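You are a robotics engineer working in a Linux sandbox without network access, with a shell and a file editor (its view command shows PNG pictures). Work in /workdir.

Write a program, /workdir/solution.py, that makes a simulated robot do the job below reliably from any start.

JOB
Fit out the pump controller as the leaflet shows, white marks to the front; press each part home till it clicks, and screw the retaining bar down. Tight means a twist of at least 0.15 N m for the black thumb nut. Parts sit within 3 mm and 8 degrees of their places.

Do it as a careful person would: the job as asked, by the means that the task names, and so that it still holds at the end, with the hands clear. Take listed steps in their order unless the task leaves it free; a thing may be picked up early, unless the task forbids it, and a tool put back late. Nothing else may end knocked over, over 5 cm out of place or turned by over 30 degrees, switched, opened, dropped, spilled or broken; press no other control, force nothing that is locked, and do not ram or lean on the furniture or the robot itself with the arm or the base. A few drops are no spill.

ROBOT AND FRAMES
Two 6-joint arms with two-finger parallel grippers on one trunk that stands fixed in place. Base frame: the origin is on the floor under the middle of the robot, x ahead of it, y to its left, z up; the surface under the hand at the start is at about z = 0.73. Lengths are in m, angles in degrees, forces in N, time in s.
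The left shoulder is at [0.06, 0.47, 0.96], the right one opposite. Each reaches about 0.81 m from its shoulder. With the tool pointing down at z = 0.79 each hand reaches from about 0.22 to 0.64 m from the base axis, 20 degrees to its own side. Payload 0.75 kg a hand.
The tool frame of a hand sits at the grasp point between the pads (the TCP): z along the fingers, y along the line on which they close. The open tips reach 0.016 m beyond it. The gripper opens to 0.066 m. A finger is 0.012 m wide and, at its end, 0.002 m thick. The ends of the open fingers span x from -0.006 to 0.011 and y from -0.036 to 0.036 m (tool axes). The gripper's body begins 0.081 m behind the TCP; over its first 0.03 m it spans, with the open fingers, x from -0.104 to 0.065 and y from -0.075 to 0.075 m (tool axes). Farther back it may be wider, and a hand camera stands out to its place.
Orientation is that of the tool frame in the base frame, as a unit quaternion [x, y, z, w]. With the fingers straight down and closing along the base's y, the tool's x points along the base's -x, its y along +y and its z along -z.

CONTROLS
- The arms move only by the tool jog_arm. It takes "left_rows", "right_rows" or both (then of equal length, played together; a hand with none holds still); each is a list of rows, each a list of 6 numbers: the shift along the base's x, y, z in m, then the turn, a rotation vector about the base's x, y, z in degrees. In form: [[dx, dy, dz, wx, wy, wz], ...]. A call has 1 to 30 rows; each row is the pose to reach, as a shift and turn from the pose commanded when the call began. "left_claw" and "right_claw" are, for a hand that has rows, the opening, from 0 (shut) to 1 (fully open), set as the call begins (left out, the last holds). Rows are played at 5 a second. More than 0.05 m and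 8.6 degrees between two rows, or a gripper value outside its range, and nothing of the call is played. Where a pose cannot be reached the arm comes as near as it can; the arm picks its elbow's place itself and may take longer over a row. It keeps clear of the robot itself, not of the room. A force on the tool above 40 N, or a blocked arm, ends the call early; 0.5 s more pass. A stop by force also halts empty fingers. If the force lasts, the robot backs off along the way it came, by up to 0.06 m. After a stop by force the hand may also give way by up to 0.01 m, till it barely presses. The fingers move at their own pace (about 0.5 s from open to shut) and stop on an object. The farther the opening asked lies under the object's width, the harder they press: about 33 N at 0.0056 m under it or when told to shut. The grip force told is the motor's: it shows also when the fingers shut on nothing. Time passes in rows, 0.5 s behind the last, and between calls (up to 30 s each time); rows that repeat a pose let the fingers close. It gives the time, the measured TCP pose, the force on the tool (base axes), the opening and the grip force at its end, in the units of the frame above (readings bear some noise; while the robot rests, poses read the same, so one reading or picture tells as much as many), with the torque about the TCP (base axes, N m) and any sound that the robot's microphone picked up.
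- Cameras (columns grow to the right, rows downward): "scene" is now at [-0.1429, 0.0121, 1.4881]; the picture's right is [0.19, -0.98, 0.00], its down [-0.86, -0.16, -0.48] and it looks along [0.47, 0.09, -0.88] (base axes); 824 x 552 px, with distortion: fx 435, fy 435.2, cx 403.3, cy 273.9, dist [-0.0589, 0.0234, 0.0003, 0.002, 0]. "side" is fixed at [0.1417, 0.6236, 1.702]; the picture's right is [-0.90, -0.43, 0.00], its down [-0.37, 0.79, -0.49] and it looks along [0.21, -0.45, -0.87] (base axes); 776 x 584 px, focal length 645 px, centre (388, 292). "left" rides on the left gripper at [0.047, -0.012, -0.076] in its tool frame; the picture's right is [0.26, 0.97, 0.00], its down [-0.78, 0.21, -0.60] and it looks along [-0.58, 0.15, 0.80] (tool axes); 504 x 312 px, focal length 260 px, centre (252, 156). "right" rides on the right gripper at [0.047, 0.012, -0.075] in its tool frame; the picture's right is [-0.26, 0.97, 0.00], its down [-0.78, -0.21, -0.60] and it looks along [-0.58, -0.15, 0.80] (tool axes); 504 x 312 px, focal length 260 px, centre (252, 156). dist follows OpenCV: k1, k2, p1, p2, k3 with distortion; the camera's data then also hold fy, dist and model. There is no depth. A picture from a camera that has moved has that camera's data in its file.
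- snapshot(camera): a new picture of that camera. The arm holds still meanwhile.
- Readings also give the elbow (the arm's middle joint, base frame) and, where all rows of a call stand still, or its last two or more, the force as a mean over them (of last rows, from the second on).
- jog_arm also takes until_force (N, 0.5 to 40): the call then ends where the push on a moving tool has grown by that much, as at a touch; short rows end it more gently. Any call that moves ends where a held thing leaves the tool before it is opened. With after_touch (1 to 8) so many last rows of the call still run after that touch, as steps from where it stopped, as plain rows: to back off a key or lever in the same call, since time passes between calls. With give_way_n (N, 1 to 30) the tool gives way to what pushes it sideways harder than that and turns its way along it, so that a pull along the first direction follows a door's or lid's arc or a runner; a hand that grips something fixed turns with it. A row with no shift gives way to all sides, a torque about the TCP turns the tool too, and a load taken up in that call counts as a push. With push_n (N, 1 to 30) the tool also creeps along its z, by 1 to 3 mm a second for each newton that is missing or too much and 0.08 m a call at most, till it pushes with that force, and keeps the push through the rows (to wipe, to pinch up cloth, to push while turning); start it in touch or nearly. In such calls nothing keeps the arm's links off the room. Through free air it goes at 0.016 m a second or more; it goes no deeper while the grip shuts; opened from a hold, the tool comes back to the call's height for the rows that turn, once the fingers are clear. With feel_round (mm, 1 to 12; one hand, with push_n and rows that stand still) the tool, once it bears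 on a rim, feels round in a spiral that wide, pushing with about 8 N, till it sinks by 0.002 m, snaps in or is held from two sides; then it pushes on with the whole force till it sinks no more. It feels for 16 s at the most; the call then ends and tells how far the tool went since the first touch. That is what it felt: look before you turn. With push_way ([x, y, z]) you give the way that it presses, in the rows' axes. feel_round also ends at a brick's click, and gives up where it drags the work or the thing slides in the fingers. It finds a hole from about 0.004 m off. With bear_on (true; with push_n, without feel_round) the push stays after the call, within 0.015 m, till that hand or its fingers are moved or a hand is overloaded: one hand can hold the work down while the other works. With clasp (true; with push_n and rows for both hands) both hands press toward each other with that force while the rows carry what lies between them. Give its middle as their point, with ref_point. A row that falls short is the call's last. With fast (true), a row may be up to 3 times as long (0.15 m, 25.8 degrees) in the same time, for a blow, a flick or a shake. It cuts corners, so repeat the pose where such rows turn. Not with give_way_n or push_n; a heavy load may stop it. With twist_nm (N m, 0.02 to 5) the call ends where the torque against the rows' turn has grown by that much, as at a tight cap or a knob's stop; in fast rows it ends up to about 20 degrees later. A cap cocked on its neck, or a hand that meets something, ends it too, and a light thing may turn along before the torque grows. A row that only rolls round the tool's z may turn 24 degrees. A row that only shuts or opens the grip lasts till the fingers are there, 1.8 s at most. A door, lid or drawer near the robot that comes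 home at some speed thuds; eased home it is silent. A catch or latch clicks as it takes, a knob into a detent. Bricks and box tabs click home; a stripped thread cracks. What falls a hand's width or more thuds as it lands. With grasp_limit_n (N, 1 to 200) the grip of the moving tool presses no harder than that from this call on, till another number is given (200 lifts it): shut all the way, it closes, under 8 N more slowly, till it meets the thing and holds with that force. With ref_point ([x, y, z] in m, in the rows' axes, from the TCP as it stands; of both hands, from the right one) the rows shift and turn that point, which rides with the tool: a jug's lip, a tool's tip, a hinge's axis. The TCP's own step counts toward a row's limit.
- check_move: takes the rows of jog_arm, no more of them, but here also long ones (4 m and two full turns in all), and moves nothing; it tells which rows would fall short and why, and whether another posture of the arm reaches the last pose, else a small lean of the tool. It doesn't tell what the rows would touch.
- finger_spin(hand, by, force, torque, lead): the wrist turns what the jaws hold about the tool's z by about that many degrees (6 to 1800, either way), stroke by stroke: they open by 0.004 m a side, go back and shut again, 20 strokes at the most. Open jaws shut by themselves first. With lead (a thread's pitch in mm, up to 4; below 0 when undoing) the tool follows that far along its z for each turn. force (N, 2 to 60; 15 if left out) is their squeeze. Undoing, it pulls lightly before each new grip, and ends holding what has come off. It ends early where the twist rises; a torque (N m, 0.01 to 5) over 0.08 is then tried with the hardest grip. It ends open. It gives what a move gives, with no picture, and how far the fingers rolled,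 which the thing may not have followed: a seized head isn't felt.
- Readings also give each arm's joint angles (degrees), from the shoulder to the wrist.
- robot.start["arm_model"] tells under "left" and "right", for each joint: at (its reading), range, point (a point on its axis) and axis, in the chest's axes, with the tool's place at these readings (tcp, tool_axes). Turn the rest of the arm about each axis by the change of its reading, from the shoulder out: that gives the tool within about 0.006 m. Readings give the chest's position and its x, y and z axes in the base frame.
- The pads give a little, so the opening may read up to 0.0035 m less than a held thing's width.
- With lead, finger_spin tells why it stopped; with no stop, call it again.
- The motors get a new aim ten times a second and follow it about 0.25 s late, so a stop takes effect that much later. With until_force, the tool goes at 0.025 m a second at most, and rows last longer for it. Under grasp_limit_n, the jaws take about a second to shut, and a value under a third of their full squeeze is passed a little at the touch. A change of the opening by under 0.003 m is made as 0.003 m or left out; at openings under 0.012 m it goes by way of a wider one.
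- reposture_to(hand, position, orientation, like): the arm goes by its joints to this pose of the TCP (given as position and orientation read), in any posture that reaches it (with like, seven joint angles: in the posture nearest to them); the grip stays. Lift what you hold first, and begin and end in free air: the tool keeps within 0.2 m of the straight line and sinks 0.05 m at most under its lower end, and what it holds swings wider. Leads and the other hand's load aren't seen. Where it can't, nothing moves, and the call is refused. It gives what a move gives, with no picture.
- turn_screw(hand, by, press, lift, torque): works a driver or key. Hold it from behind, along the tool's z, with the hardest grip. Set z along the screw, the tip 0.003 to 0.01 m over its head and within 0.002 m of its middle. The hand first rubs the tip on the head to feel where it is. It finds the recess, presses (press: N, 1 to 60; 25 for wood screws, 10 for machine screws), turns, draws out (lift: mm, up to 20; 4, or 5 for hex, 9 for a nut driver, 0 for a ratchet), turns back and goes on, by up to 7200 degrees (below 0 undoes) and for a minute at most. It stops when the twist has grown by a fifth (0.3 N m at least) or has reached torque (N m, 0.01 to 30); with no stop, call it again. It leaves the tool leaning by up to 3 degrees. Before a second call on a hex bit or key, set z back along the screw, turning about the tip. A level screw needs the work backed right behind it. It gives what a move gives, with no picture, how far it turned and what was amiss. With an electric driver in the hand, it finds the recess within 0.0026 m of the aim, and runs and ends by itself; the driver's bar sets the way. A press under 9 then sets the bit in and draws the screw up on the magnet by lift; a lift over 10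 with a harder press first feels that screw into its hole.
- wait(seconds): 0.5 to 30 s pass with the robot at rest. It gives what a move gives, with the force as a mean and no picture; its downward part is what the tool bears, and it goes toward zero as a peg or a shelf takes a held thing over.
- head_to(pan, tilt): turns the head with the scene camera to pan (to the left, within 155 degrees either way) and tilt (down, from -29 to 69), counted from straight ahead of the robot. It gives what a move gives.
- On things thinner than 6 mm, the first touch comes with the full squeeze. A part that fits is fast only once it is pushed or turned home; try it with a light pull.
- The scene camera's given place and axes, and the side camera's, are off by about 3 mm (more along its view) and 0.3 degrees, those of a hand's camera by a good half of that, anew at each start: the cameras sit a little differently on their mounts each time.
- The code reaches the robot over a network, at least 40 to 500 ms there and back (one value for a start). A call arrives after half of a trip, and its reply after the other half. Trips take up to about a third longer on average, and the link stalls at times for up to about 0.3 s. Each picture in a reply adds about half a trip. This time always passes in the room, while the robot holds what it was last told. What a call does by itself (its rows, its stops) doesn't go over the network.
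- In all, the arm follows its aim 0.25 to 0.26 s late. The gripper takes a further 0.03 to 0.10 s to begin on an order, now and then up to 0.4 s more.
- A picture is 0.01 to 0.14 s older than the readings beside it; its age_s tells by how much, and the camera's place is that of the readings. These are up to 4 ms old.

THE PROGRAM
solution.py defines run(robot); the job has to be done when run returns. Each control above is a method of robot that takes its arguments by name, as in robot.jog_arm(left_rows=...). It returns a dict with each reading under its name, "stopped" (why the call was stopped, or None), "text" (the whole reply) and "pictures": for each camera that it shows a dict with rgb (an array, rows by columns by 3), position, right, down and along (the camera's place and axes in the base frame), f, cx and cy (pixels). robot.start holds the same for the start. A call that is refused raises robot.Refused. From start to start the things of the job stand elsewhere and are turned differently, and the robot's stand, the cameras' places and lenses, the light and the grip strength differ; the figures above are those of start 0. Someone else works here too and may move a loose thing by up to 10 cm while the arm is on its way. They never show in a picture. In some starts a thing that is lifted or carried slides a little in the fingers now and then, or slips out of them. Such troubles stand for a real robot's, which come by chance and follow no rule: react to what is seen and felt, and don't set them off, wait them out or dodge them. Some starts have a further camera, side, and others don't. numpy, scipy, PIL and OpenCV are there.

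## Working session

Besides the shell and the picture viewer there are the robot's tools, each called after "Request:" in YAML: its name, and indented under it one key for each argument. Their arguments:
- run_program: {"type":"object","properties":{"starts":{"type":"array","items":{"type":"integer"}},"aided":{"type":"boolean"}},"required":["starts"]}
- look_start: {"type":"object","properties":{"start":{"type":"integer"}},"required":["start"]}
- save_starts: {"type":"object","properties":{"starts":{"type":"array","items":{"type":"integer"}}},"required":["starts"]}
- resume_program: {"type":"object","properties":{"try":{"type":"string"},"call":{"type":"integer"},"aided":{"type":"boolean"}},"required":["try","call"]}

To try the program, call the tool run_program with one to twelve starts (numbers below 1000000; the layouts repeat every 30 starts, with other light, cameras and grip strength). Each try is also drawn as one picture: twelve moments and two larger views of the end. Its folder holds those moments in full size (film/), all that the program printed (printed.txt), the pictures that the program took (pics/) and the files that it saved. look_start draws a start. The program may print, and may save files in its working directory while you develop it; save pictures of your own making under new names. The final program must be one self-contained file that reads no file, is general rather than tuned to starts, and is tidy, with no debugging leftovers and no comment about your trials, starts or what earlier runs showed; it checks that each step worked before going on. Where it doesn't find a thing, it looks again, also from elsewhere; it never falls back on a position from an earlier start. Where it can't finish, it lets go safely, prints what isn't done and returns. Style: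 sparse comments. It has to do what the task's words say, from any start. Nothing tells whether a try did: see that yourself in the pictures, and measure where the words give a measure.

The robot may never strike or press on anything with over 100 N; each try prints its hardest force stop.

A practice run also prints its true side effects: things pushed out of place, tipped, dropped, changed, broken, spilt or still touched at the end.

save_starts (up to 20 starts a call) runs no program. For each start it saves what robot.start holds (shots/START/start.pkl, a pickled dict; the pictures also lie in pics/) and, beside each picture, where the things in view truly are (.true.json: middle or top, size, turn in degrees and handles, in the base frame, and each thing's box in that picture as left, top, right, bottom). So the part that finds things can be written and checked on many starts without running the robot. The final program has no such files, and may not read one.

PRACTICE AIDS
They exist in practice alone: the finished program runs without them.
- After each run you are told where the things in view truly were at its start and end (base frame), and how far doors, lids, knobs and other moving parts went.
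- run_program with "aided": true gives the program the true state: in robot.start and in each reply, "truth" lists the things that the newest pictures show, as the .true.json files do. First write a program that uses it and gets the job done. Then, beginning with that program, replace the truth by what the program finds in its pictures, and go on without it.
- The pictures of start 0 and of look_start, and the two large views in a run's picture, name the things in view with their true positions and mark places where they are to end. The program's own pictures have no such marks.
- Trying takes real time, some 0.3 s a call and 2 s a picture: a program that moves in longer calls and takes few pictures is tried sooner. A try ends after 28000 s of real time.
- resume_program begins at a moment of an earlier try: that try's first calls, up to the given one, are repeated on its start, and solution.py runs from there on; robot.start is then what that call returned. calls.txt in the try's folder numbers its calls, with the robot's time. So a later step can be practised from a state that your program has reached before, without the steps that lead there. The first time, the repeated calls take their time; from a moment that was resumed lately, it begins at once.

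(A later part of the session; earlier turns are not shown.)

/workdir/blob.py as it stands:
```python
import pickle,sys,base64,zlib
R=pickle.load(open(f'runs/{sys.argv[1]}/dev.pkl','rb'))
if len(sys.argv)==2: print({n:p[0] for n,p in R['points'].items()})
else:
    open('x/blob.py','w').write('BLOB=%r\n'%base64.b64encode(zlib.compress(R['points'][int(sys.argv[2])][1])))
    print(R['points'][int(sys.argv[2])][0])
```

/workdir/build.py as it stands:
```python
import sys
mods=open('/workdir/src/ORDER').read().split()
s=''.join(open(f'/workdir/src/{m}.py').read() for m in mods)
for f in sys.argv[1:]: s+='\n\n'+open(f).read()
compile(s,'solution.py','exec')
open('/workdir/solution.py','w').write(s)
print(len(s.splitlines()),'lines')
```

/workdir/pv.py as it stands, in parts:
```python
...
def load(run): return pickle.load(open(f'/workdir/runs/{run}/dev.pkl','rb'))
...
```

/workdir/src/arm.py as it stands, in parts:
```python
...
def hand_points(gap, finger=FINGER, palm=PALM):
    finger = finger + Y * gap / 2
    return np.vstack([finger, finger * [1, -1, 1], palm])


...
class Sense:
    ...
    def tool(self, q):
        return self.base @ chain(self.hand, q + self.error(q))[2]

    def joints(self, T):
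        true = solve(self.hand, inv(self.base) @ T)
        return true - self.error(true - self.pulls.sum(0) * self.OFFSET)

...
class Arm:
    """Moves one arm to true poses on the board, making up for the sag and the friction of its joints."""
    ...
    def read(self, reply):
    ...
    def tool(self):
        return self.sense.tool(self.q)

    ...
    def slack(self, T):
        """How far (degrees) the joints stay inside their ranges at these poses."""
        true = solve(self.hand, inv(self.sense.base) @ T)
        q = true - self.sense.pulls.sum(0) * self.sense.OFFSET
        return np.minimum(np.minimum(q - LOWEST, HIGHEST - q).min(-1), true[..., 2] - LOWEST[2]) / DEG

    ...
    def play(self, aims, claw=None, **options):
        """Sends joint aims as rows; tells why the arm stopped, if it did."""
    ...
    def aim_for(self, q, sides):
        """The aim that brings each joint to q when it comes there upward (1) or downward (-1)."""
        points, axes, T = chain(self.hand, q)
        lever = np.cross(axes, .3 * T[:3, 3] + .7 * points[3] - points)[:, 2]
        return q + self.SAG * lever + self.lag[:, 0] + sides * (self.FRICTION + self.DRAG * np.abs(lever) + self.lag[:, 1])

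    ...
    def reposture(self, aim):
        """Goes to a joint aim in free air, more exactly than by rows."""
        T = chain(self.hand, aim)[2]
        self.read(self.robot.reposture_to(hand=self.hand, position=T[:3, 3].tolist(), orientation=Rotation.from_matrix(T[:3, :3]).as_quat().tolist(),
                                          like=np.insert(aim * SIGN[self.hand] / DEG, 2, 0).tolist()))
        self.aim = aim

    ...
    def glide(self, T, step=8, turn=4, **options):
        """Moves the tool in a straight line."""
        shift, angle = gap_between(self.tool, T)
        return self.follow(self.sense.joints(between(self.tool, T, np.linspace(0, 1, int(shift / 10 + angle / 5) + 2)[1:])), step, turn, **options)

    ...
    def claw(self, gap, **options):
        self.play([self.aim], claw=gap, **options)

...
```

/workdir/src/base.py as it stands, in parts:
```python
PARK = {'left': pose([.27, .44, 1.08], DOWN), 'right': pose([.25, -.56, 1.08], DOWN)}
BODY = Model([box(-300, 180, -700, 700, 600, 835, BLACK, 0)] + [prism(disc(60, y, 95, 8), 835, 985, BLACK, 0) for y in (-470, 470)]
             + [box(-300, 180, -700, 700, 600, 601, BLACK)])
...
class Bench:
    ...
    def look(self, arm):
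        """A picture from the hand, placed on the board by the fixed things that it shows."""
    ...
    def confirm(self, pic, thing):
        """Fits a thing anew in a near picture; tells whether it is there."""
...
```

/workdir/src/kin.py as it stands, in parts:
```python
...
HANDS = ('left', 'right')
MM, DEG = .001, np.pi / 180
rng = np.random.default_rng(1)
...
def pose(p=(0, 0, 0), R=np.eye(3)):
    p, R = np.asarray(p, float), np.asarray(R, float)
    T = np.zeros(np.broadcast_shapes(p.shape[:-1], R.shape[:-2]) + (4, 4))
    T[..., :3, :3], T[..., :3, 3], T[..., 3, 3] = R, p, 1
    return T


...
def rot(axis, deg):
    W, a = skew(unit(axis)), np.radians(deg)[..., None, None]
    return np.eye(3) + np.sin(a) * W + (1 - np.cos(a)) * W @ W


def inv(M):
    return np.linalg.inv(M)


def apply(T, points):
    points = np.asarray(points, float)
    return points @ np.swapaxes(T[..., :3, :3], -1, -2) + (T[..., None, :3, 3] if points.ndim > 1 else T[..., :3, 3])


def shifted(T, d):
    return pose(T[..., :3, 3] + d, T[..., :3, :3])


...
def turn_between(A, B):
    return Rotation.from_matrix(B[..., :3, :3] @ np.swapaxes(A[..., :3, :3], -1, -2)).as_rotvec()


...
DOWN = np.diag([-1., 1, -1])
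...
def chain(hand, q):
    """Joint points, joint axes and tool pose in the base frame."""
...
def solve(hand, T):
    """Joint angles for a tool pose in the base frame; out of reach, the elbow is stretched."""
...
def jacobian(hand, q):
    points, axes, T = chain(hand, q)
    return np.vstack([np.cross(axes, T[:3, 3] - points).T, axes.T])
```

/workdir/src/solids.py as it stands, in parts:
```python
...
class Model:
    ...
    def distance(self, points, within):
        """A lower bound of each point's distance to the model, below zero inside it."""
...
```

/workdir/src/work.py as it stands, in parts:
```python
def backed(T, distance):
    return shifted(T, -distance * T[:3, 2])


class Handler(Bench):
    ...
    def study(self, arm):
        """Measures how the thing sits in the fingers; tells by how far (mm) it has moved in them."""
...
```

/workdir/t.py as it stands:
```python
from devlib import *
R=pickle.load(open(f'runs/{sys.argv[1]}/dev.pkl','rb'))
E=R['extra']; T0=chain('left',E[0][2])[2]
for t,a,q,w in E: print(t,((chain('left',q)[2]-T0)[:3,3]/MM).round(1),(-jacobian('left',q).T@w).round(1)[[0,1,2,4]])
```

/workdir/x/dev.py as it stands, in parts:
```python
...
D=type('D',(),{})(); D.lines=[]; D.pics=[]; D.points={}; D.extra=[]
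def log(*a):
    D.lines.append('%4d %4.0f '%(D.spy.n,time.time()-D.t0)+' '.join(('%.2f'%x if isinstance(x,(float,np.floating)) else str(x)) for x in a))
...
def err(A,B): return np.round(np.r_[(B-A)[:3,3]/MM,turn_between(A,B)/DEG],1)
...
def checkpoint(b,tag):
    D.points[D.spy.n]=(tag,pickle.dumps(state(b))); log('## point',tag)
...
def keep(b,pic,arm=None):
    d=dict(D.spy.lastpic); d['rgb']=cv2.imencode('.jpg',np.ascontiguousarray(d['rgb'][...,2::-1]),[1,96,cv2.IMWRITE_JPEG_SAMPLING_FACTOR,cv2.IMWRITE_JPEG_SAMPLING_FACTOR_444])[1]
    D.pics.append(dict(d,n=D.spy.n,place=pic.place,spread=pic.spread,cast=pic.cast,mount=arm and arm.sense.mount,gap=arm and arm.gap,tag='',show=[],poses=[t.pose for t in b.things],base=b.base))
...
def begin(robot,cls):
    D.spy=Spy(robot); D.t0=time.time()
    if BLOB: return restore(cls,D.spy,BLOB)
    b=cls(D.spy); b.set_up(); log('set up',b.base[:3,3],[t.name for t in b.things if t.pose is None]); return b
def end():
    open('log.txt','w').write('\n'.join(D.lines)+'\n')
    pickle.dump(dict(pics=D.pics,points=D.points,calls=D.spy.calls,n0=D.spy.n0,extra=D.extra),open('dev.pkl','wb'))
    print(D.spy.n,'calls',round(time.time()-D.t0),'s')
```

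Request:
resume_program:
  try: "014_start4"
  call: 78

```text
start 4: the program ran to its end; ended at 213 s after 69 calls; force stops 0; side effects: rack green is still touched; picture: runs/017_start4/film.png
truly, at the start (base frame, m): retaining bar middle [0.287, 0.41, 0.756], turned -90.0 degrees; red plug-in card middle [0.417, 0.364, 0.793], turned -90.0 degrees; yellow plug-in card middle [0.417, 0.499, 0.793], turned -90.0 degrees; blue plug-in card middle [0.417, 0.411, 0.793], turned 90.0 degrees; black plug-in card middle [0.417, 0.319, 0.793], turned -90.0 degrees; orange plug-in card middle [0.417, 0.454, 0.793], turned -90.0 degrees; supply module middle [0.371, -0.352, 0.758], turned -90.0 degrees; amber relay middle [0.456, -0.175, 0.75], turned -105.0 degrees; amber relay middle [0.382, -0.266, 0.75], turned -112.0 degrees; green terminal plug middle [0.277, -0.076, 0.748], turned -146.0 degrees; grey terminal plug middle [0.402, -0.131, 0.748], turned 123.0 degrees; black thumb nut middle [0.314, -0.178, 0.747], turned 71.0 degrees; black thumb nut middle [0.254, -0.224, 0.747], turned -110.0 degrees; controller frame middle [0.392, 0.1, 0.807], turned -90.0 degrees; controller kit board middle [0.362, 0.1, 0.745], turned -90.0 degrees; controller leaflet middle [0.707, 0.328, 0.863], turned -90.0 degrees
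truly, at the end (base frame, m): retaining bar middle [0.287, 0.41, 0.756], turned -90.0 degrees; red plug-in card middle [0.417, 0.363, 0.793], turned -90.0 degrees; yellow plug-in card middle [0.417, 0.498, 0.793], turned -90.0 degrees; blue plug-in card middle [0.417, 0.411, 0.793], turned 90.0 degrees; black plug-in card middle [0.417, 0.318, 0.793], turned -90.0 degrees; orange plug-in card middle [0.417, 0.453, 0.793], turned -90.0 degrees; supply module middle [0.371, -0.352, 0.758], turned -90.0 degrees; amber relay middle [0.456, -0.175, 0.75], turned -105.0 degrees; amber relay middle [0.382, -0.266, 0.75], turned -112.0 degrees; green terminal plug middle [0.338, 0.021, 0.816], turned -90.0 degrees; grey terminal plug middle [0.402, -0.131, 0.748], turned 123.0 degrees; black thumb nut middle [0.314, -0.178, 0.747], turned 71.0 degrees; black thumb nut middle [0.254, -0.224, 0.747], turned -110.0 degrees; controller frame middle [0.392, 0.1, 0.807], turned -90.0 degrees; controller kit board middle [0.362, 0.1, 0.745], turned -90.0 degrees
147 calls 104 s
```

```bash
cd /workdir && python t.py 017_start4 | paste - - | column -t -s$'\t'
```

```text
bash: column: command not found
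```

```bash
cd /workdir && python t.py 017_start4 | paste - -
```

```text
zero1 [0. 0. 0.] [-0.  -2.4 -0.9  0.4]	zero1 [ 0.  -0.2  0.4] [ 0.4 -2.2 -0.8  0.4]
zero1 [ 0.1 -0.4  0.7] [-0.1 -2.3 -0.4  0.7]	zero1 [ 0.1 -0.6  1.3] [ 0.3 -1.4 -0.2  0.5]
zero1 [ 0.2 -0.7  1.6] [ 0.1 -1.8 -0.4  0.5]	zero1 [ 0.3 -0.7  1.9] [ 0.5 -2.  -0.6  0.4]
zero1 [ 0.4 -0.9  2.2] [-0.1 -1.8 -0.2  0.7]	zero1 [ 0.3 -1.1  2.5] [-0.2 -1.6 -0.3  0.5]
zero4 [ 0.5 -1.3  3.1] [-0.2 -1.5 -0.4  0.4]	zero4 [ 0.7 -1.5  3.5] [ 0.2 -1.6 -0.3  0.6]
zero4 [ 0.8 -1.7  4.1] [-0.1 -1.   0.2  0.7]	zero4 [ 0.7 -1.9  4.6] [ 0.4 -1.2  0.1  0.7]
zero4 [ 0.8 -1.8  4.9] [-0.2 -1.2  0.1  0.6]	zero4 [ 0.9 -2.   5.2] [ 0.4 -1.1  0.1  0.7]
wait [ 1.  -2.3  5.5] [ 0.3 -0.8  0.5  0.8]	wait [ 1.  -2.4  5.7] [-0.2 -0.9  0.3  0.7]
wait [ 1.1 -2.4  6. ] [ 0.3 -1.1  0.2  0.7]	wait [ 0.9 -2.6  6.1] [-0.1 -1.   0.2  0.6]
z0.2 [ 0.9 -2.7  6.3] [-0.4 -0.9  0.3  0.7]	z0.2 [ 0.9 -2.7  6.5] [ 0.2 -0.7  1.3  1.3]
z0.2 [ 0.9 -2.7  6.6] [ 0.1 -0.7  1.   1.2]	z0.2 [ 0.9 -2.6  6.9] [ 0.2 -0.6  0.9  1.1]
z0.2 [ 0.9 -2.7  7. ] [-0.5 -0.6  0.9  1. ]	z0.2 [ 0.9 -2.7  7.1] [ 0.3 -0.6  0.8  1. ]
z0.2 [ 0.9 -2.7  7.3] [-0.2 -0.7  0.5  0.7]	z0.2 [ 1.  -2.6  7.5] [0.4 0.7 2.9 1.9]
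z0.2 [ 0.9 -2.6  7.5] [ 0.3 -0.3  2.   1.6]	z0.2 [ 0.8 -2.5  7.6] [-0.4  0.5  2.5  1.7]
z1 [ 0.8 -2.5  7.6] [ 0.3 -0.4  2.   1.8]	z1 [ 0.8 -2.4  7.6] [0.5 0.7 2.8 1.9]
z1 [ 0.8 -2.4  7.7] [ 0.2 -1.1  0.3  0.8]	z1 [ 0.8 -2.4  8. ] [-0.1 -0.7  0.6  0.8]
z1 [ 0.8 -2.6  8. ] [-0.1 -0.6  0.6  0.7]	z1 [ 0.8 -2.6  8.1] [0.3 0.4 2.5 1.7]
z1 [ 0.8 -2.6  8.2] [-0.3 -0.8  0.4  0.7]	z1 [ 0.8 -2.6  8.3] [ 0.2 -0.4  0.5  0.6]
z1 [ 0.8 -2.6  8.4] [ 0.3 -0.2  2.2  1.8]	z1 [ 0.7 -2.6  8.4] [0.2 0.3 2.1 1.5]
z4 [ 0.2 -1.7  8.7] [ 0.1 -1.6 -0.5  0.4]	z4 [ 0.5 -2.1  8.9] [ 0.1 -0.1  1.6  1.2]
z4 [ 0.5 -2.1  9. ] [ 0.2 -1.   0.6  1. ]	z4 [ 0.5 -2.1  9.2] [ 0.4 -0.2  0.8  0.6]
z4 [ 0.4 -2.   9.1] [-0.  -1.5 -0.4  0.4]	z4 [ 0.6 -2.4  9.3] [ 0.1 -0.4  0.7  0.6]
z4 [ 0.5 -2.1  9.4] [ 0.2 -0.6  0.3  0.6]	z4 [ 0.5 -2.2  9.6] [-0.  -0.8 -0.7 -0.3]
z4 [ 0.4 -2.  10.4] [ 0.3 -2.3 -2.  -0.5]	z4 [ 0.9 -3.2 10.6] [-0.  -0.1  1.3  1. ]
uf [ 0.6 -2.8 10.7] [-0.1 -1.1  0.2  0.8]	uf [ 0.7 -2.8 10.8] [-0.  -0.2  0.4  0.3]
uf [ 0.7 -2.9 10.9] [ 0.1 -1.3 -0.6  0.3]	uf [ 0.8 -3.1 11. ] [-0.4 -0.   0.3  0.1]
uf [ 0.8 -3.2 11.1] [ 0.4 -0.7  0.6  0.9]	uf [ 0.9 -3.4 11.3] [-0.1 -0.2  1.2  0.9]
uf [ 0.7 -3.  11.4] [ 0.  -0.8  0.1  0.6]	uf [ 0.9 -3.4 11.5] [-0.2  0.9  2.1  1.2]
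uf [ 0.9 -3.4 11.5] [ 0.3 -0.   1.9  1.6]	uf [ 0.9 -3.3 10.8] [-0.2  0.8  2.2  1.3]
rep [ 0.5 -2.2 10.8] [ 0.  -1.1 -0.8 -0. ]	rep [ 0.6 -2.3 11. ] [-0.4 -0.4  0.1  0.1]
rep [ 0.5 -2.3 11.1] [-0.7 -1.2 -0.5  0.2]	rep [ 0.7 -2.4 11.2] [-0.3 -0.4  0.1  0.1]
rep [ 0.7 -2.5 11.4] [-0.5 -0.7  0.7  1. ]	rep [ 0.6 -2.9 11.4] [-0.2  0.3  1.5  0.9]
rep [ 0.4 -2.5 11.5] [-0.5 -1.2 -0.2  0.5]	rep [ 0.4 -2.6 11.6] [-0.   0.3  0.4  0.1]
rep [ 0.4 -2.6 11.6] [ 0.1 -0.6  0.9  1.1]	rep [ 0.6 -2.9 11.7] [-0.2  1.   2.   1.1]
```

```bash
cd /workdir && python blob.py 015_start4 86 && cat > x/e2.py <<'E'
def said(arm): return [l for l in arm.reply['text'].split('\n') if not l.startswith(('time','left_','right_','chest','head','left j','right j','stops so'))]
KP=np.array([1.8,4.8,5,.7,2,.15])/DEG
def tau(arm): return -jacobian(arm.hand,arm.q).T@np.r_[arm.force,arm.torque]
def run(robot):
    try:
        b=begin(robot,Handler); t=b.things[0]; arm=b.busy
        arm.read(b.robot.wait(seconds=.5)); b.study(arm)
        arm.aim=arm.aim_for(arm.q,0)+tau(arm)/KP
        def show(tag): log(tag,err(t.seat,arm.tool@arm.grasp),arm.force,arm.torque,tau(arm).round(1),said(arm))
        show('start')
        for F in (0,5,10,15,20,25,30,35,38):
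            h=(arm.tool@arm.grasp-t.seat)[2,3]
            q=arm.sense.joints(shifted(t.seat,Z*h)@inv(arm.grasp))
            a=arm.aim_for(q,0)+jacobian(arm.hand,q)[2]*-F/KP
            if arm.play([(arm.aim+a)/2,a,a,a]): break
            show(F)
        show('end'); b.study(arm); show('end')
        q=arm.q; arm.play([arm.aim_for(q,0)]*2); arm.claw(.04); t.pose=arm.tool@arm.grasp; arm.thing=None
        arm.glide(backed(arm.tool,.03)); b.confirm(b.look(arm),t); log(err(t.seat,t.pose))
        checkpoint(b,'released')
    except Exception: log(traceback.format_exc())
    end(); print('\n'.join(D.lines))
E
python build.py x/dev.py x/blob.py x/e2.py; tail -3 runs/015_start4/calls.txt
```

```text
aligned
1409 lines
91 164.1 s snapshot
92 181.6 s jog_arm
93 181.7 s snapshot
```

Request:
resume_program:
  try: "015_start4"
  call: 93

```text
start 4: the program ran to its end; ended at 201 s after 16 calls; force stops 1, the hardest at 41 N; side effects: none; picture: runs/018_start4/film.png
truly, at the start (base frame, m): retaining bar middle [0.287, 0.41, 0.756], turned -90.0 degrees; red plug-in card middle [0.417, 0.364, 0.793], turned -90.0 degrees; yellow plug-in card middle [0.417, 0.499, 0.793], turned -90.0 degrees; blue plug-in card middle [0.417, 0.411, 0.793], turned 90.0 degrees; black plug-in card middle [0.417, 0.319, 0.793], turned -90.0 degrees; orange plug-in card middle [0.417, 0.454, 0.793], turned -90.0 degrees; supply module middle [0.371, -0.352, 0.758], turned -90.0 degrees; amber relay middle [0.456, -0.175, 0.75], turned -105.0 degrees; amber relay middle [0.382, -0.266, 0.75], turned -112.0 degrees; green terminal plug middle [0.277, -0.076, 0.748], turned -146.0 degrees; grey terminal plug middle [0.402, -0.131, 0.748], turned 123.0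 degrees; black thumb nut middle [0.314, -0.178, 0.747], turned 71.0 degrees; black thumb nut middle [0.254, -0.224, 0.747], turned -110.0 degrees; controller frame middle [0.392, 0.1, 0.807], turned -90.0 degrees; controller kit board middle [0.362, 0.1, 0.745], turned -90.0 degrees; controller leaflet middle [0.707, 0.328, 0.863], turned -90.0 degrees
truly, at the end (base frame, m): retaining bar middle [0.287, 0.41, 0.756], turned -90.0 degrees; red plug-in card middle [0.417, 0.363, 0.793], turned -90.0 degrees; yellow plug-in card middle [0.417, 0.498, 0.793], turned -90.0 degrees; blue plug-in card middle [0.417, 0.411, 0.793], turned 90.0 degrees; black plug-in card middle [0.417, 0.318, 0.793], turned -90.0 degrees; orange plug-in card middle [0.417, 0.453, 0.793], turned -90.0 degrees; supply module middle [0.371, -0.352, 0.758], turned -90.0 degrees; amber relay middle [0.456, -0.175, 0.75], turned -105.0 degrees; amber relay middle [0.382, -0.266, 0.75], turned -112.0 degrees; green terminal plug middle [0.337, 0.025, 0.779], turned -90.0 degrees; grey terminal plug middle [0.402, -0.131, 0.748], turned 123.0 degrees; black thumb nut middle [0.314, -0.178, 0.747], turned 71.0 degrees; black thumb nut middle [0.254, -0.224, 0.747], turned -110.0 degrees; controller frame middle [0.392, 0.1, 0.807], turned -90.0 degrees; controller kit board middle [0.362, 0.1, 0.745], turned -90.0 degrees
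102 calls 40 s
  88    4   study p0 firm 0.65 1.10 0.65 moved 0.50 loose-firm [-0.3 -0.1  0.2 -0.4  0.7 -0.2] gap 29.7
  88    4 start [ 0.5  0.7  3.3 -3.  -0.3  0.2] [-2.6 -5.1  8.8] [-0.48  0.03  0.01] [2.6 5.5 3.8 1.1 1.1 0. ] []
  89    8 0 [ 0.7  0.9  3.5 -0.9  0.7  0.1] [-3.4  4.1 -2.8] [-0.32 -0.26  0.03] [ 0.3 -1.9 -2.1  0.1 -0.7  0. ] []
  90   11 5 [ 0.8  0.9  3.5 -0.7  0.7  0.1] [-3.4  2.4  3.3] [-0.34 -0.2   0.04] [ 0.8  1.5  0.   0.3 -0.4  0. ] []
  91   14 10 [ 0.8  0.9  3.4 -0.7  0.8  0.2] [-2.5  3.4  9.1] [-0.24 -0.2   0.01] [ 0.2  4.4  1.4  0.  -0.5  0. ] []
  92   17 15 [ 0.9  1.   3.4 -0.7  0.7  0.2] [ 4.3 -8.1 15.5] [0.16 0.19 0.01] [0.3 9.4 7.1 0.2 1.7 0. ] []
  93   20 20 [ 0.9  1.1  3.2 -0.6  0.7  0.2] [ 0.2 -1.2 19.2] [-0.08 -0.01  0.  ] [ 0.2 10.4  5.7  0.2  0.4  0. ] []
  94   23 25 [ 0.8  0.9 -0.4 -0.4  0.8  0.1] [-1.3  0.4 18.6] [-0.2  -0.21  0.04] [0.4 9.9 5.  0.1 0.2 0. ] ['heard: snap']
  95   27 30 [ 1.   0.7 -0.9 -0.5  0.7  0. ] [ 1.7 -3.1 29.1] [-0.08  0.04  0.  ] [ 0.1 16.   9.2  0.2  0.9  0. ] []
  96   30 35 [ 0.8  0.8 -1.1 -0.5  0.7  0.1] [ 4.1 -7.2 36.4] [ 0.29  0.1  -0.07] [ 0.3 20.3 12.4  0.   1.6 -0.1] []
  97   31 stopped stopped in row 2 (left hand): the force on the tool passed its limit at 41 N (the readings are from after the stop); the commanded pose is now the measured one
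  97   31 end [ 0.5  0.8 -0.8 -0.5  0.7  0.1] [-3.5  5.7 -2.2] [-0.33 -0.29  0.02] [-0.1 -1.9 -2.4 -0.1 -0.9  0. ] ['stopped in row 2 (left hand): the force on the tool passed its limit at 41 N (the readings are from after the stop); the commanded pose is now the measured one']
  98   33   study p1 firm 0.68 0.33 0.69 moved 0.32 loose-firm [-0.1  0.   0.3  0.3 -0.3  0. ] gap 29.7
  98   33 end [ 0.2  0.4 -0.7 -0.3  0.6 -0.1] [-3.5  5.7 -2.2] [-0.33 -0.29  0.02] [-0.1 -1.9 -2.4 -0.1 -0.9  0. ] ['stopped in row 2 (left hand): the force on the tool passed its limit at 41 N (the readings are from after the stop); the commanded pose is now the measured one']
 102   40   confirm p2 green plug True 0.69 0.85 1.12 [-55.1 -75.2  41.9] up [-0.01 -0.01  1.  ]
 102   40 [-0.1 -0.3  0.4 -0.6  0.4 -0.3]
 102   40 ## point released
```

```bash
cd /workdir && cat > x/e3.py <<'E'
def run(robot):
    out=[]
    arms={h:Arm(robot,h) for h in HANDS}
    for h,a in arms.items(): a.reposture(solve(h,PARK[h]))
    for h,a in arms.items():
        s=1 if h=='left' else -1
        home=pose([.36,.25*s,.95],DOWN); a.reposture(solve(h,home)); n=0
        while n<260:
            az,lean,roll=rng.uniform(0,360),rng.uniform(0,65),rng.uniform(0,360)
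            T=pose([rng.uniform(.2,.31),s*rng.uniform(-.15,.55),rng.uniform(.745,.79)],rot(Z,az)@rot(Y,lean)@rot(Z,roll-az)@DOWN)
            d=BODY.distance(apply(T,hand_points(.04)),.2).min()
            if a.slack(T)<3 or a.slack(shifted(T,Z*.1))<3 or d<-.01 or d>.06: continue
            n+=1
            rows=[np.r_[(G-home)[:3,3],turn_between(home,G)/DEG].round(5).tolist() for G in (shifted(T,Z*.13),T)]
            r=robot.check_move(**{h+'_rows':rows}); out.append((h,T,{k:v for k,v in r.items() if k!='pictures'}))
        a.reposture(solve(h,PARK[h]))
    import pickle; pickle.dump(out,open('keep.pkl','wb'))
E
python build.py x/e3.py
```

```text
1332 lines
```

Request:
run_program:
  starts: [4]

```text
start 4: the program ran to its end; ended at 74 s after 526 calls; force stops 0; side effects: none; picture: runs/019_start4/film.png
truly, at the start (base frame, m): retaining bar middle [0.287, 0.41, 0.756], turned -90.0 degrees; red plug-in card middle [0.417, 0.364, 0.793], turned -90.0 degrees; yellow plug-in card middle [0.417, 0.499, 0.793], turned -90.0 degrees; blue plug-in card middle [0.417, 0.411, 0.793], turned 90.0 degrees; black plug-in card middle [0.417, 0.319, 0.793], turned -90.0 degrees; orange plug-in card middle [0.417, 0.454, 0.793], turned -90.0 degrees; supply module middle [0.371, -0.352, 0.758], turned -90.0 degrees; amber relay middle [0.456, -0.175, 0.75], turned -105.0 degrees; amber relay middle [0.382, -0.266, 0.75], turned -112.0 degrees; green terminal plug middle [0.277, -0.076, 0.748], turned -146.0 degrees; grey terminal plug middle [0.402, -0.131, 0.748], turned 123.0 degrees; black thumb nut middle [0.314, -0.178, 0.747], turned 71.0 degrees; black thumb nut middle [0.254, -0.224, 0.747], turned -110.0 degrees; controller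 frame middle [0.392, 0.1, 0.807], turned -90.0 degrees; controller kit board middle [0.362, 0.1, 0.745], turned -90.0 degrees; controller leaflet middle [0.707, 0.328, 0.863], turned -90.0 degrees
truly, at the end (base frame, m): retaining bar middle [0.287, 0.41, 0.756], turned -90.0 degrees; red plug-in card middle [0.417, 0.364, 0.793], turned -90.0 degrees; yellow plug-in card middle [0.417, 0.499, 0.793], turned -90.0 degrees; blue plug-in card middle [0.417, 0.411, 0.793], turned 90.0 degrees; black plug-in card middle [0.417, 0.319, 0.793], turned -90.0 degrees; orange plug-in card middle [0.417, 0.454, 0.793], turned -90.0 degrees; supply module middle [0.371, -0.352, 0.758], turned -90.0 degrees; amber relay middle [0.456, -0.175, 0.75], turned -105.0 degrees; amber relay middle [0.382, -0.266, 0.75], turned -112.0 degrees; green terminal plug middle [0.277, -0.076, 0.748], turned -146.0 degrees; grey terminal plug middle [0.402, -0.131, 0.748], turned 123.0 degrees; black thumb nut middle [0.314, -0.178, 0.747], turned 71.0 degrees; black thumb nut middle [0.254, -0.224, 0.747], turned -110.0 degrees
```

```bash
cd /workdir && cat > t.py <<'E'
from devlib import *
import re,collections
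O=pickle.load(open('runs/019_start4/keep.pkl','rb'))
print(O[0][2].keys())
c=collections.Counter(re.sub(r'[-\d.]+','#',r['text']) for h,T,r in O)
for k,v in c.most_common(12): print(v,k[:330])
E
python t.py
```

```text
dict_keys(['stopped', 'text', 'left hand would fall short'])
368 every row is in reach
42 left hand would fall short: row # (row #: the arm would meet the robot's body; short by # m and # degrees; no clear posture reaches the last pose from here; it does with the tool turned by [#, #, #] degrees about the base axes)
39 right hand would fall short: row # (row #: the arm would meet the robot's body; short by # m and # degrees; no clear posture reaches the last pose from here; it does with the tool turned by [#, #, #] degrees about the base axes)
23 right hand would fall short: row #, # (row #: joint # at its end (# is at the shoulder); short by # m and # degrees; another posture of the arm reaches the last pose)
16 left hand would fall short: row #, # (row #: joint # at its end (# is at the shoulder); short by # m and # degrees; another posture of the arm reaches the last pose)
7 left hand would fall short: row #, # (row #: joint # at its end (# is at the shoulder); short by # m and # degrees; no clear posture reaches the last pose from here; it does with the tool turned by [#, #, #] degrees about the base axes)
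6 left hand would fall short: row # (row #: the arm would meet the robot's body; short by # m and # degrees; no clear posture reaches the last pose from here)
6 right hand would fall short: row # (row #: the arm would meet the robot's body; short by # m and # degrees; no clear posture reaches the last pose from here)
5 right hand would fall short: row #, # (row #: joint # at its end (# is at the shoulder); short by # m and # degrees; no clear posture reaches the last pose from here; it does with the tool turned by [#, #, #] degrees about the base axes)
3 left hand would fall short: row # (row #: joint # at its end (# is at the shoulder); short by # m and # degrees; another posture of the arm reaches the last pose)
2 left hand would fall short: row # (row #: the arm would meet the robot's body; short by # m and # degrees; another posture of the arm reaches the last pose)
2 right hand would fall short: row # (row #: joint # at its end (# is at the shoulder); short by # m and # degrees; another posture of the arm reaches the last pose)
```

```bash
cd /workdir && cat > t.py <<'E'
from devlib import *
import re,collections
O=pickle.load(open('runs/019_start4/keep.pkl','rb'))
O=[(h,T,'body' in r['text'],r['text']) for h,T,r in O if 'joint' not in r['text']]
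T=np.array([o[1] for o in O]); bad=np.array([o[2] for o in O]); left=np.array([o[0]=='left' for o in O])
P=apply(T,hand_points(.066))
d=BODY.distance(P,.2).min(1)/MM
for lo in range(-10,60,5):
    m=(d>=lo)&(d<lo+5); print(lo,m.sum(),bad[m].sum())
for i in np.flatnonzero(bad&(d>22)):
    k=BODY.distance(P[i],.2).argmin(); q=solve(O[i][0],T[i]); pts=chain(O[i][0],q)[0]
    print(O[i][0],T[i,:3,3].round(3),'z',T[i,:3,2].round(2),'x',T[i,:3,0].round(2),'d',d[i].round(),'pt',(hand_points(.066)[k]/MM).round(),'wrist',pts[3].round(2),re.findall(r'short by [\d.]+ m and [\d.]+',O[i][3]))
E
python t.py
```

```text
-10 47 44
-5 40 24
0 44 4
5 32 1
10 37 0
15 27 1
20 32 0
25 33 0
30 45 0
35 26 0
40 20 0
45 24 0
50 22 0
55 14 0
```

```bash
cd /workdir && cat >> t.py <<'E'
print()
for i in np.flatnonzero(bad&(d>0)):
    k=BODY.distance(P[i],.2).argmin(); q=solve(O[i][0],T[i]); pts=chain(O[i][0],q)[0]
    print(O[i][0],T[i,:3,3].round(3),'z',T[i,:3,2].round(2),'x',T[i,:3,0].round(2),'d',d[i].round(),'pt',(hand_points(.066)[k]/MM).round(),P[i,k].round(3),'wrist',pts[3].round(2),re.findall(r'short by [\d.]+ m and [\d.]+',O[i][3]))
R=pickle.load(open('runs/014_start0/dev.pkl','rb'))
for n,(name,k,a) in enumerate(R['calls']):
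    if 'body' in a.get('text','')+a.get('refused',''):
        h='right' if 'right_rows' in k or k.get('hand')=='right' else 'left'
        print(n+1,name,k.get('position'),k.get('orientation'),a.get(h+'_position'),a.get(h+'_orientation'),a.get('refused'),[l for l in a.get('text','').split('\n') if 'body' in l], [x for x in a if 'reach' in x or 'short' in x])
        if k.get('position'):
            G=pose(k['position'],Rotation.from_quat(k['orientation']).as_matrix()); Q=apply(G,hand_points(.04)); dd=BODY.distance(Q,.2); print(G.round(2),dd.min(),Q[dd.argmin()],hand_points(.04)[dd.argmin()],chain(h,solve(h,G))[0][3])
E
python t.py | tail -22
```

```text
0 44 4
5 32 1
10 37 0
15 27 1
20 32 0
25 33 0
30 45 0
35 26 0
40 20 0
45 24 0
50 22 0
55 14 0

left [0.241 0.244 0.786] z [ 0.05 -0.08 -1.  ] x [ 0.59  0.81 -0.03] d 2.0 pt [-26. -53. -55.] [0.18  0.258 0.837] wrist [0.23 0.26 0.98] ['short by 0.005 m and 0.0']
left [0.254 0.517 0.772] z [ 0.03  0.02 -1.  ] x [ 0.9  -0.44  0.02] d 18.0 pt [-104.   23. -132.] [0.146 0.539 0.901] wrist [0.25 0.51 0.97] ['short by 0.016 m and 0.0']
left [0.285 0.475 0.76 ] z [ 0.05  0.13 -0.99] x [1.   0.07 0.06] d 8.0 pt [-104.   23.  -94.] [0.178 0.432 0.843] wrist [0.27 0.45 0.96] ['short by 0.008 m and 0.0']
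left [0.234 0.413 0.768] z [-0.24 -0.46 -0.86] x [ 0.97 -0.08 -0.23] d 3.0 pt [-104.  -15.  -94.] [0.154 0.478 0.864] wrist [0.28 0.51 0.94] ['short by 0.035 m and 0.0']
left [0.236 0.219 0.759] z [-0.09 -0.02 -1.  ] x [ 0.21 -0.98 -0.  ] d 4.0 pt [-26.  53. -55.] [0.184 0.234 0.819] wrist [0.25 0.22 0.96] ['short by 0.03 m and 0.0']
left [0.218 0.214 0.76 ] z [-0.38 -0.08 -0.92] x [ 0.47  0.84 -0.27] d 3.0 pt [ -2. -36.  16.] [0.183 0.23  0.756] wrist [0.29 0.23 0.94] ['short by 0.023 m and 0.0']
30 jog_arm None None [0.2405, 0.1006, 0.8068] [0.677, -0.555, -0.351, -0.331] None ["right hand out of reach, approached as far as the arm can: row 26 (row 26: the arm would meet the robot's body; short by 0.017 m and 4.0 degrees)"] ['right hand out of reach, approached as far as the arm can']
32 jog_arm None None [0.2403, 0.1022, 0.7966] [0.677, -0.55, -0.36, -0.333] None ["right hand out of reach, approached as far as the arm can: row 5 (row 5: the arm would meet the robot's body; short by 0.008 m and 1.0 degrees)"] ['right hand out of reach, approached as far as the arm can']
34 jog_arm None None [0.2392, 0.1004, 0.7957] [0.679, -0.549, -0.364, -0.325] None ["right hand out of reach, approached as far as the arm can: row 4 (row 4: the arm would meet the robot's body; short by 0.004 m and 1.0 degrees)"] ['right hand out of reach, approached as far as the arm can']
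```

```bash
cd /workdir && cat > t.py <<'E'
from devlib import *
G=pose([0.2403, 0.1022, 0.7966],Rotation.from_quat([0.677, -0.55, -0.36, -0.333]).as_matrix()); Q=apply(G,hand_points(.04)); dd=BODY.distance(Q,.2); print(G.round(2),dd.min(),Q[dd.argmin()],hand_points(.04)[dd.argmin()],chain('right',solve('right',G))[0][3:,:][0],chain('right',solve('right',G))[0][2])
import glob,json
xs=[]
for f in glob.glob('shots/*/pics/*scene*.true.json')+glob.glob('shots/*/*scene*.true.json'):
    J=json.load(open(f)); J=J['things'] if isinstance(J,dict) and 'things' in J else J
    for t in J:
        if any(w in t['name'] for w in('plug','relay','supply','nut')) and 'card' not in t['name']: xs.append((t['middle'][0],t['middle'][1],t['name'],f.split('/')[1]))
xs.sort(); print(len(xs),xs[:14]); print(xs[-8:])
E
python t.py; cat table.txt | head -40 | cut -c1-220
```

```text
[[ 0.14 -0.98 -0.12  0.24]
 [-0.5  -0.17  0.85  0.1 ]
 [-0.85 -0.05 -0.52  0.8 ]
 [ 0.    0.    0.    1.  ]] -0.0014860146041802413 [0.179 0.013 0.821] [ 0.016  0.075 -0.081] [ 0.264 -0.067  0.901] [ 0.176 -0.242  1.128]
== 0 ['scene', 'right', 'left', 'side'] [10.7, 61.2] [0.3417, 0.3433, 1.0278] [0.3515, -0.0184, 0.9643] [-0.0001, -0.0001, 0.9601] 435.0 260.5 260.5
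    amber relay [0.241, -0.135, 0.75] [0.028, 0.021, 0.043] -10.0 90 [0.74, 0.761] [] 
    amber relay [0.338, -0.108, 0.75] [0.028, 0.021, 0.043] 18.0 90 [0.74, 0.761] [] 
    black plug-in card [0.417, 0.319, 0.793] [0.014, 0.1, 0.106] -90.0 1 [0.74, 0.846] [] 
    black thumb nut [0.254, -0.039, 0.747] [0.023, 0.023, 0.014] 102.0 0 [0.74, 0.754] [] 
    black thumb nut [0.263, 0.069, 0.747] [0.023, 0.023, 0.014] 46.0 0 [0.74, 0.754] [] 
    blue plug-in card [0.417, 0.411, 0.793] [0.014, 0.1, 0.106] 90.0 1 [0.74, 0.846] [] 
    controller frame [0.392, 0.1, 0.807] [0.34, 0.16, 0.135] -90.0 0 [0.74, 0.875] [] 
    controller kit board [0.362, 0.1, 0.745] [0.88, 0.33, 0.03] -90.0 0 [0.73, 0.76] [] 
    controller leaflet [0.707, 0.328, 0.863] [0.42, 0.193, 0.265] -90.0 0 [0.73, 0.995] [] 
    green terminal plug [0.292, -0.118, 0.748] [0.031, 0.016, 0.026] 179.0 90 [0.74, 0.756] [] 
    grey terminal plug [0.305, -0.164, 0.748] [0.031, 0.016, 0.026] 92.0 90 [0.74, 0.756] [] 
    orange plug-in card [0.417, 0.454, 0.793] [0.014, 0.1, 0.106] -90.0 1 [0.74, 0.846] [] 
    red plug-in card [0.417, 0.364, 0.793] [0.014, 0.1, 0.106] -90.0 1 [0.74, 0.846] [] 
    retaining bar [0.287, 0.41, 0.756] [0.204, 0.018, 0.008] -90.0 0 [0.752, 0.76] [] 
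    supply module [0.32, -0.301, 0.76] [0.04, 0.058, 0.063] -42.0 90 [0.74, 0.78] [] 
    yellow plug-in card [0.417, 0.499, 0.793] [0.014, 0.1, 0.106] -90.0 1 [0.74, 0.846] [] 
== 1 ['scene', 'right', 'left', 'side'] [-10.8, 49.0] [0.2626, 0.1213, 1.0919] [0.3819, -0.1662, 0.9661] [-0.0001, -0.0, 0.96] 402.9 260.5 260.5
    amber relay [0.389, -0.328, 0.75] [0.028, 0.021, 0.043] -80.0 90 [0.74, 0.761] [] 
    amber relay [0.504, -0.234, 0.75] [0.028, 0.021, 0.043] 171.0 90 [0.74, 0.761] [] 
    black plug-in card [0.517, 0.219, 0.793] [0.014, 0.1, 0.106] -90.0 1 [0.74, 0.846] [] 
    black thumb nut [0.366, -0.177, 0.747] [0.023, 0.023, 0.014] -131.0 0 [0.74, 0.754] [] 
    black thumb nut [0.435, -0.25, 0.747] [0.023, 0.023, 0.014] -130.0 0 [0.74, 0.754] [] 
    blue plug-in card [0.517, 0.311, 0.793] [0.014, 0.1, 0.106] 90.0 1 [0.74, 0.846] [] 
    controller frame [0.492, 0.0, 0.807] [0.34, 0.16, 0.135] -90.0 0 [0.74, 0.875] [] 
    controller kit board [0.462, 0.0, 0.745] [0.88, 0.33, 0.03] -90.0 0 [0.73, 0.76] [] 
    green terminal plug [0.352, -0.019, 0.748] [0.031, 0.016, 0.026] -84.0 90 [0.74, 0.756] [] 
    grey terminal plug [0.545, -0.33, 0.748] [0.031, 0.016, 0.026] -169.0 90 [0.74, 0.756] [] 
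    orange plug-in card [0.517, 0.354, 0.793] [0.014, 0.1, 0.106] -90.0 1 [0.74, 0.846] [] 
    red plug-in card [0.517, 0.264, 0.793] [0.014, 0.1, 0.106] -90.0 1 [0.74, 0.846] [] 
    retaining bar [0.387, 0.31, 0.756] [0.204, 0.018, 0.008] -90.0 0 [0.752, 0.76] [] 
    supply module [0.472, -0.413, 0.76] [0.04, 0.058, 0.063] 73.0 90 [0.74, 0.78] [] 
    yellow plug-in card [0.517, 0.399, 0.793] [0.014, 0.1, 0.106] -90.0 1 [0.74, 0.846] [] 
== 2 ['scene', 'right', 'left', 'side'] [14.5, 53.7] [0.358, 0.2158, 1.0685] [0.2772, -0.0801, 1.0719] [-0.0001, 0.0002, 0.96] 399.6 260.5 260.5
    amber relay [0.389, -0.24, 0.75] [0.028, 0.021, 0.043] -70.0 90 [0.74, 0.761] [] 
    amber relay [0.402, -0.142, 0.75] [0.028, 0.021, 0.043] 169.0 90 [0.74, 0.761] [] 
    black plug-in card [0.417, 0.319, 0.793] [0.014, 0.1, 0.106] -90.0 1 [0.74, 0.846] [] 
    black thumb nut [0.253, -0.102, 0.747] [0.023, 0.023, 0.014] 125.0 0 [0.74, 0.754] [] 
    black thumb nut [0.316, -0.245, 0.747] [0.023, 0.023, 0.014] -143.0 0 [0.74, 0.754] [] 
    blue plug-in card [0.417, 0.411, 0.793] [0.014, 0.1, 0.106] 90.0 1 [0.74, 0.846] [] Traceback (most recent call last):
  File "/workdir/t.py", line 8, in <module>
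    if any(w in t['name'] for w in('plug','relay','supply','nut')) and 'card' not in t['name']: xs.append((t['middle'][0],t['middle'][1],t['name'],f.split('/')[1]))
                                                                                                           ~^^^^^^^^^^
KeyError: 'middle'
```

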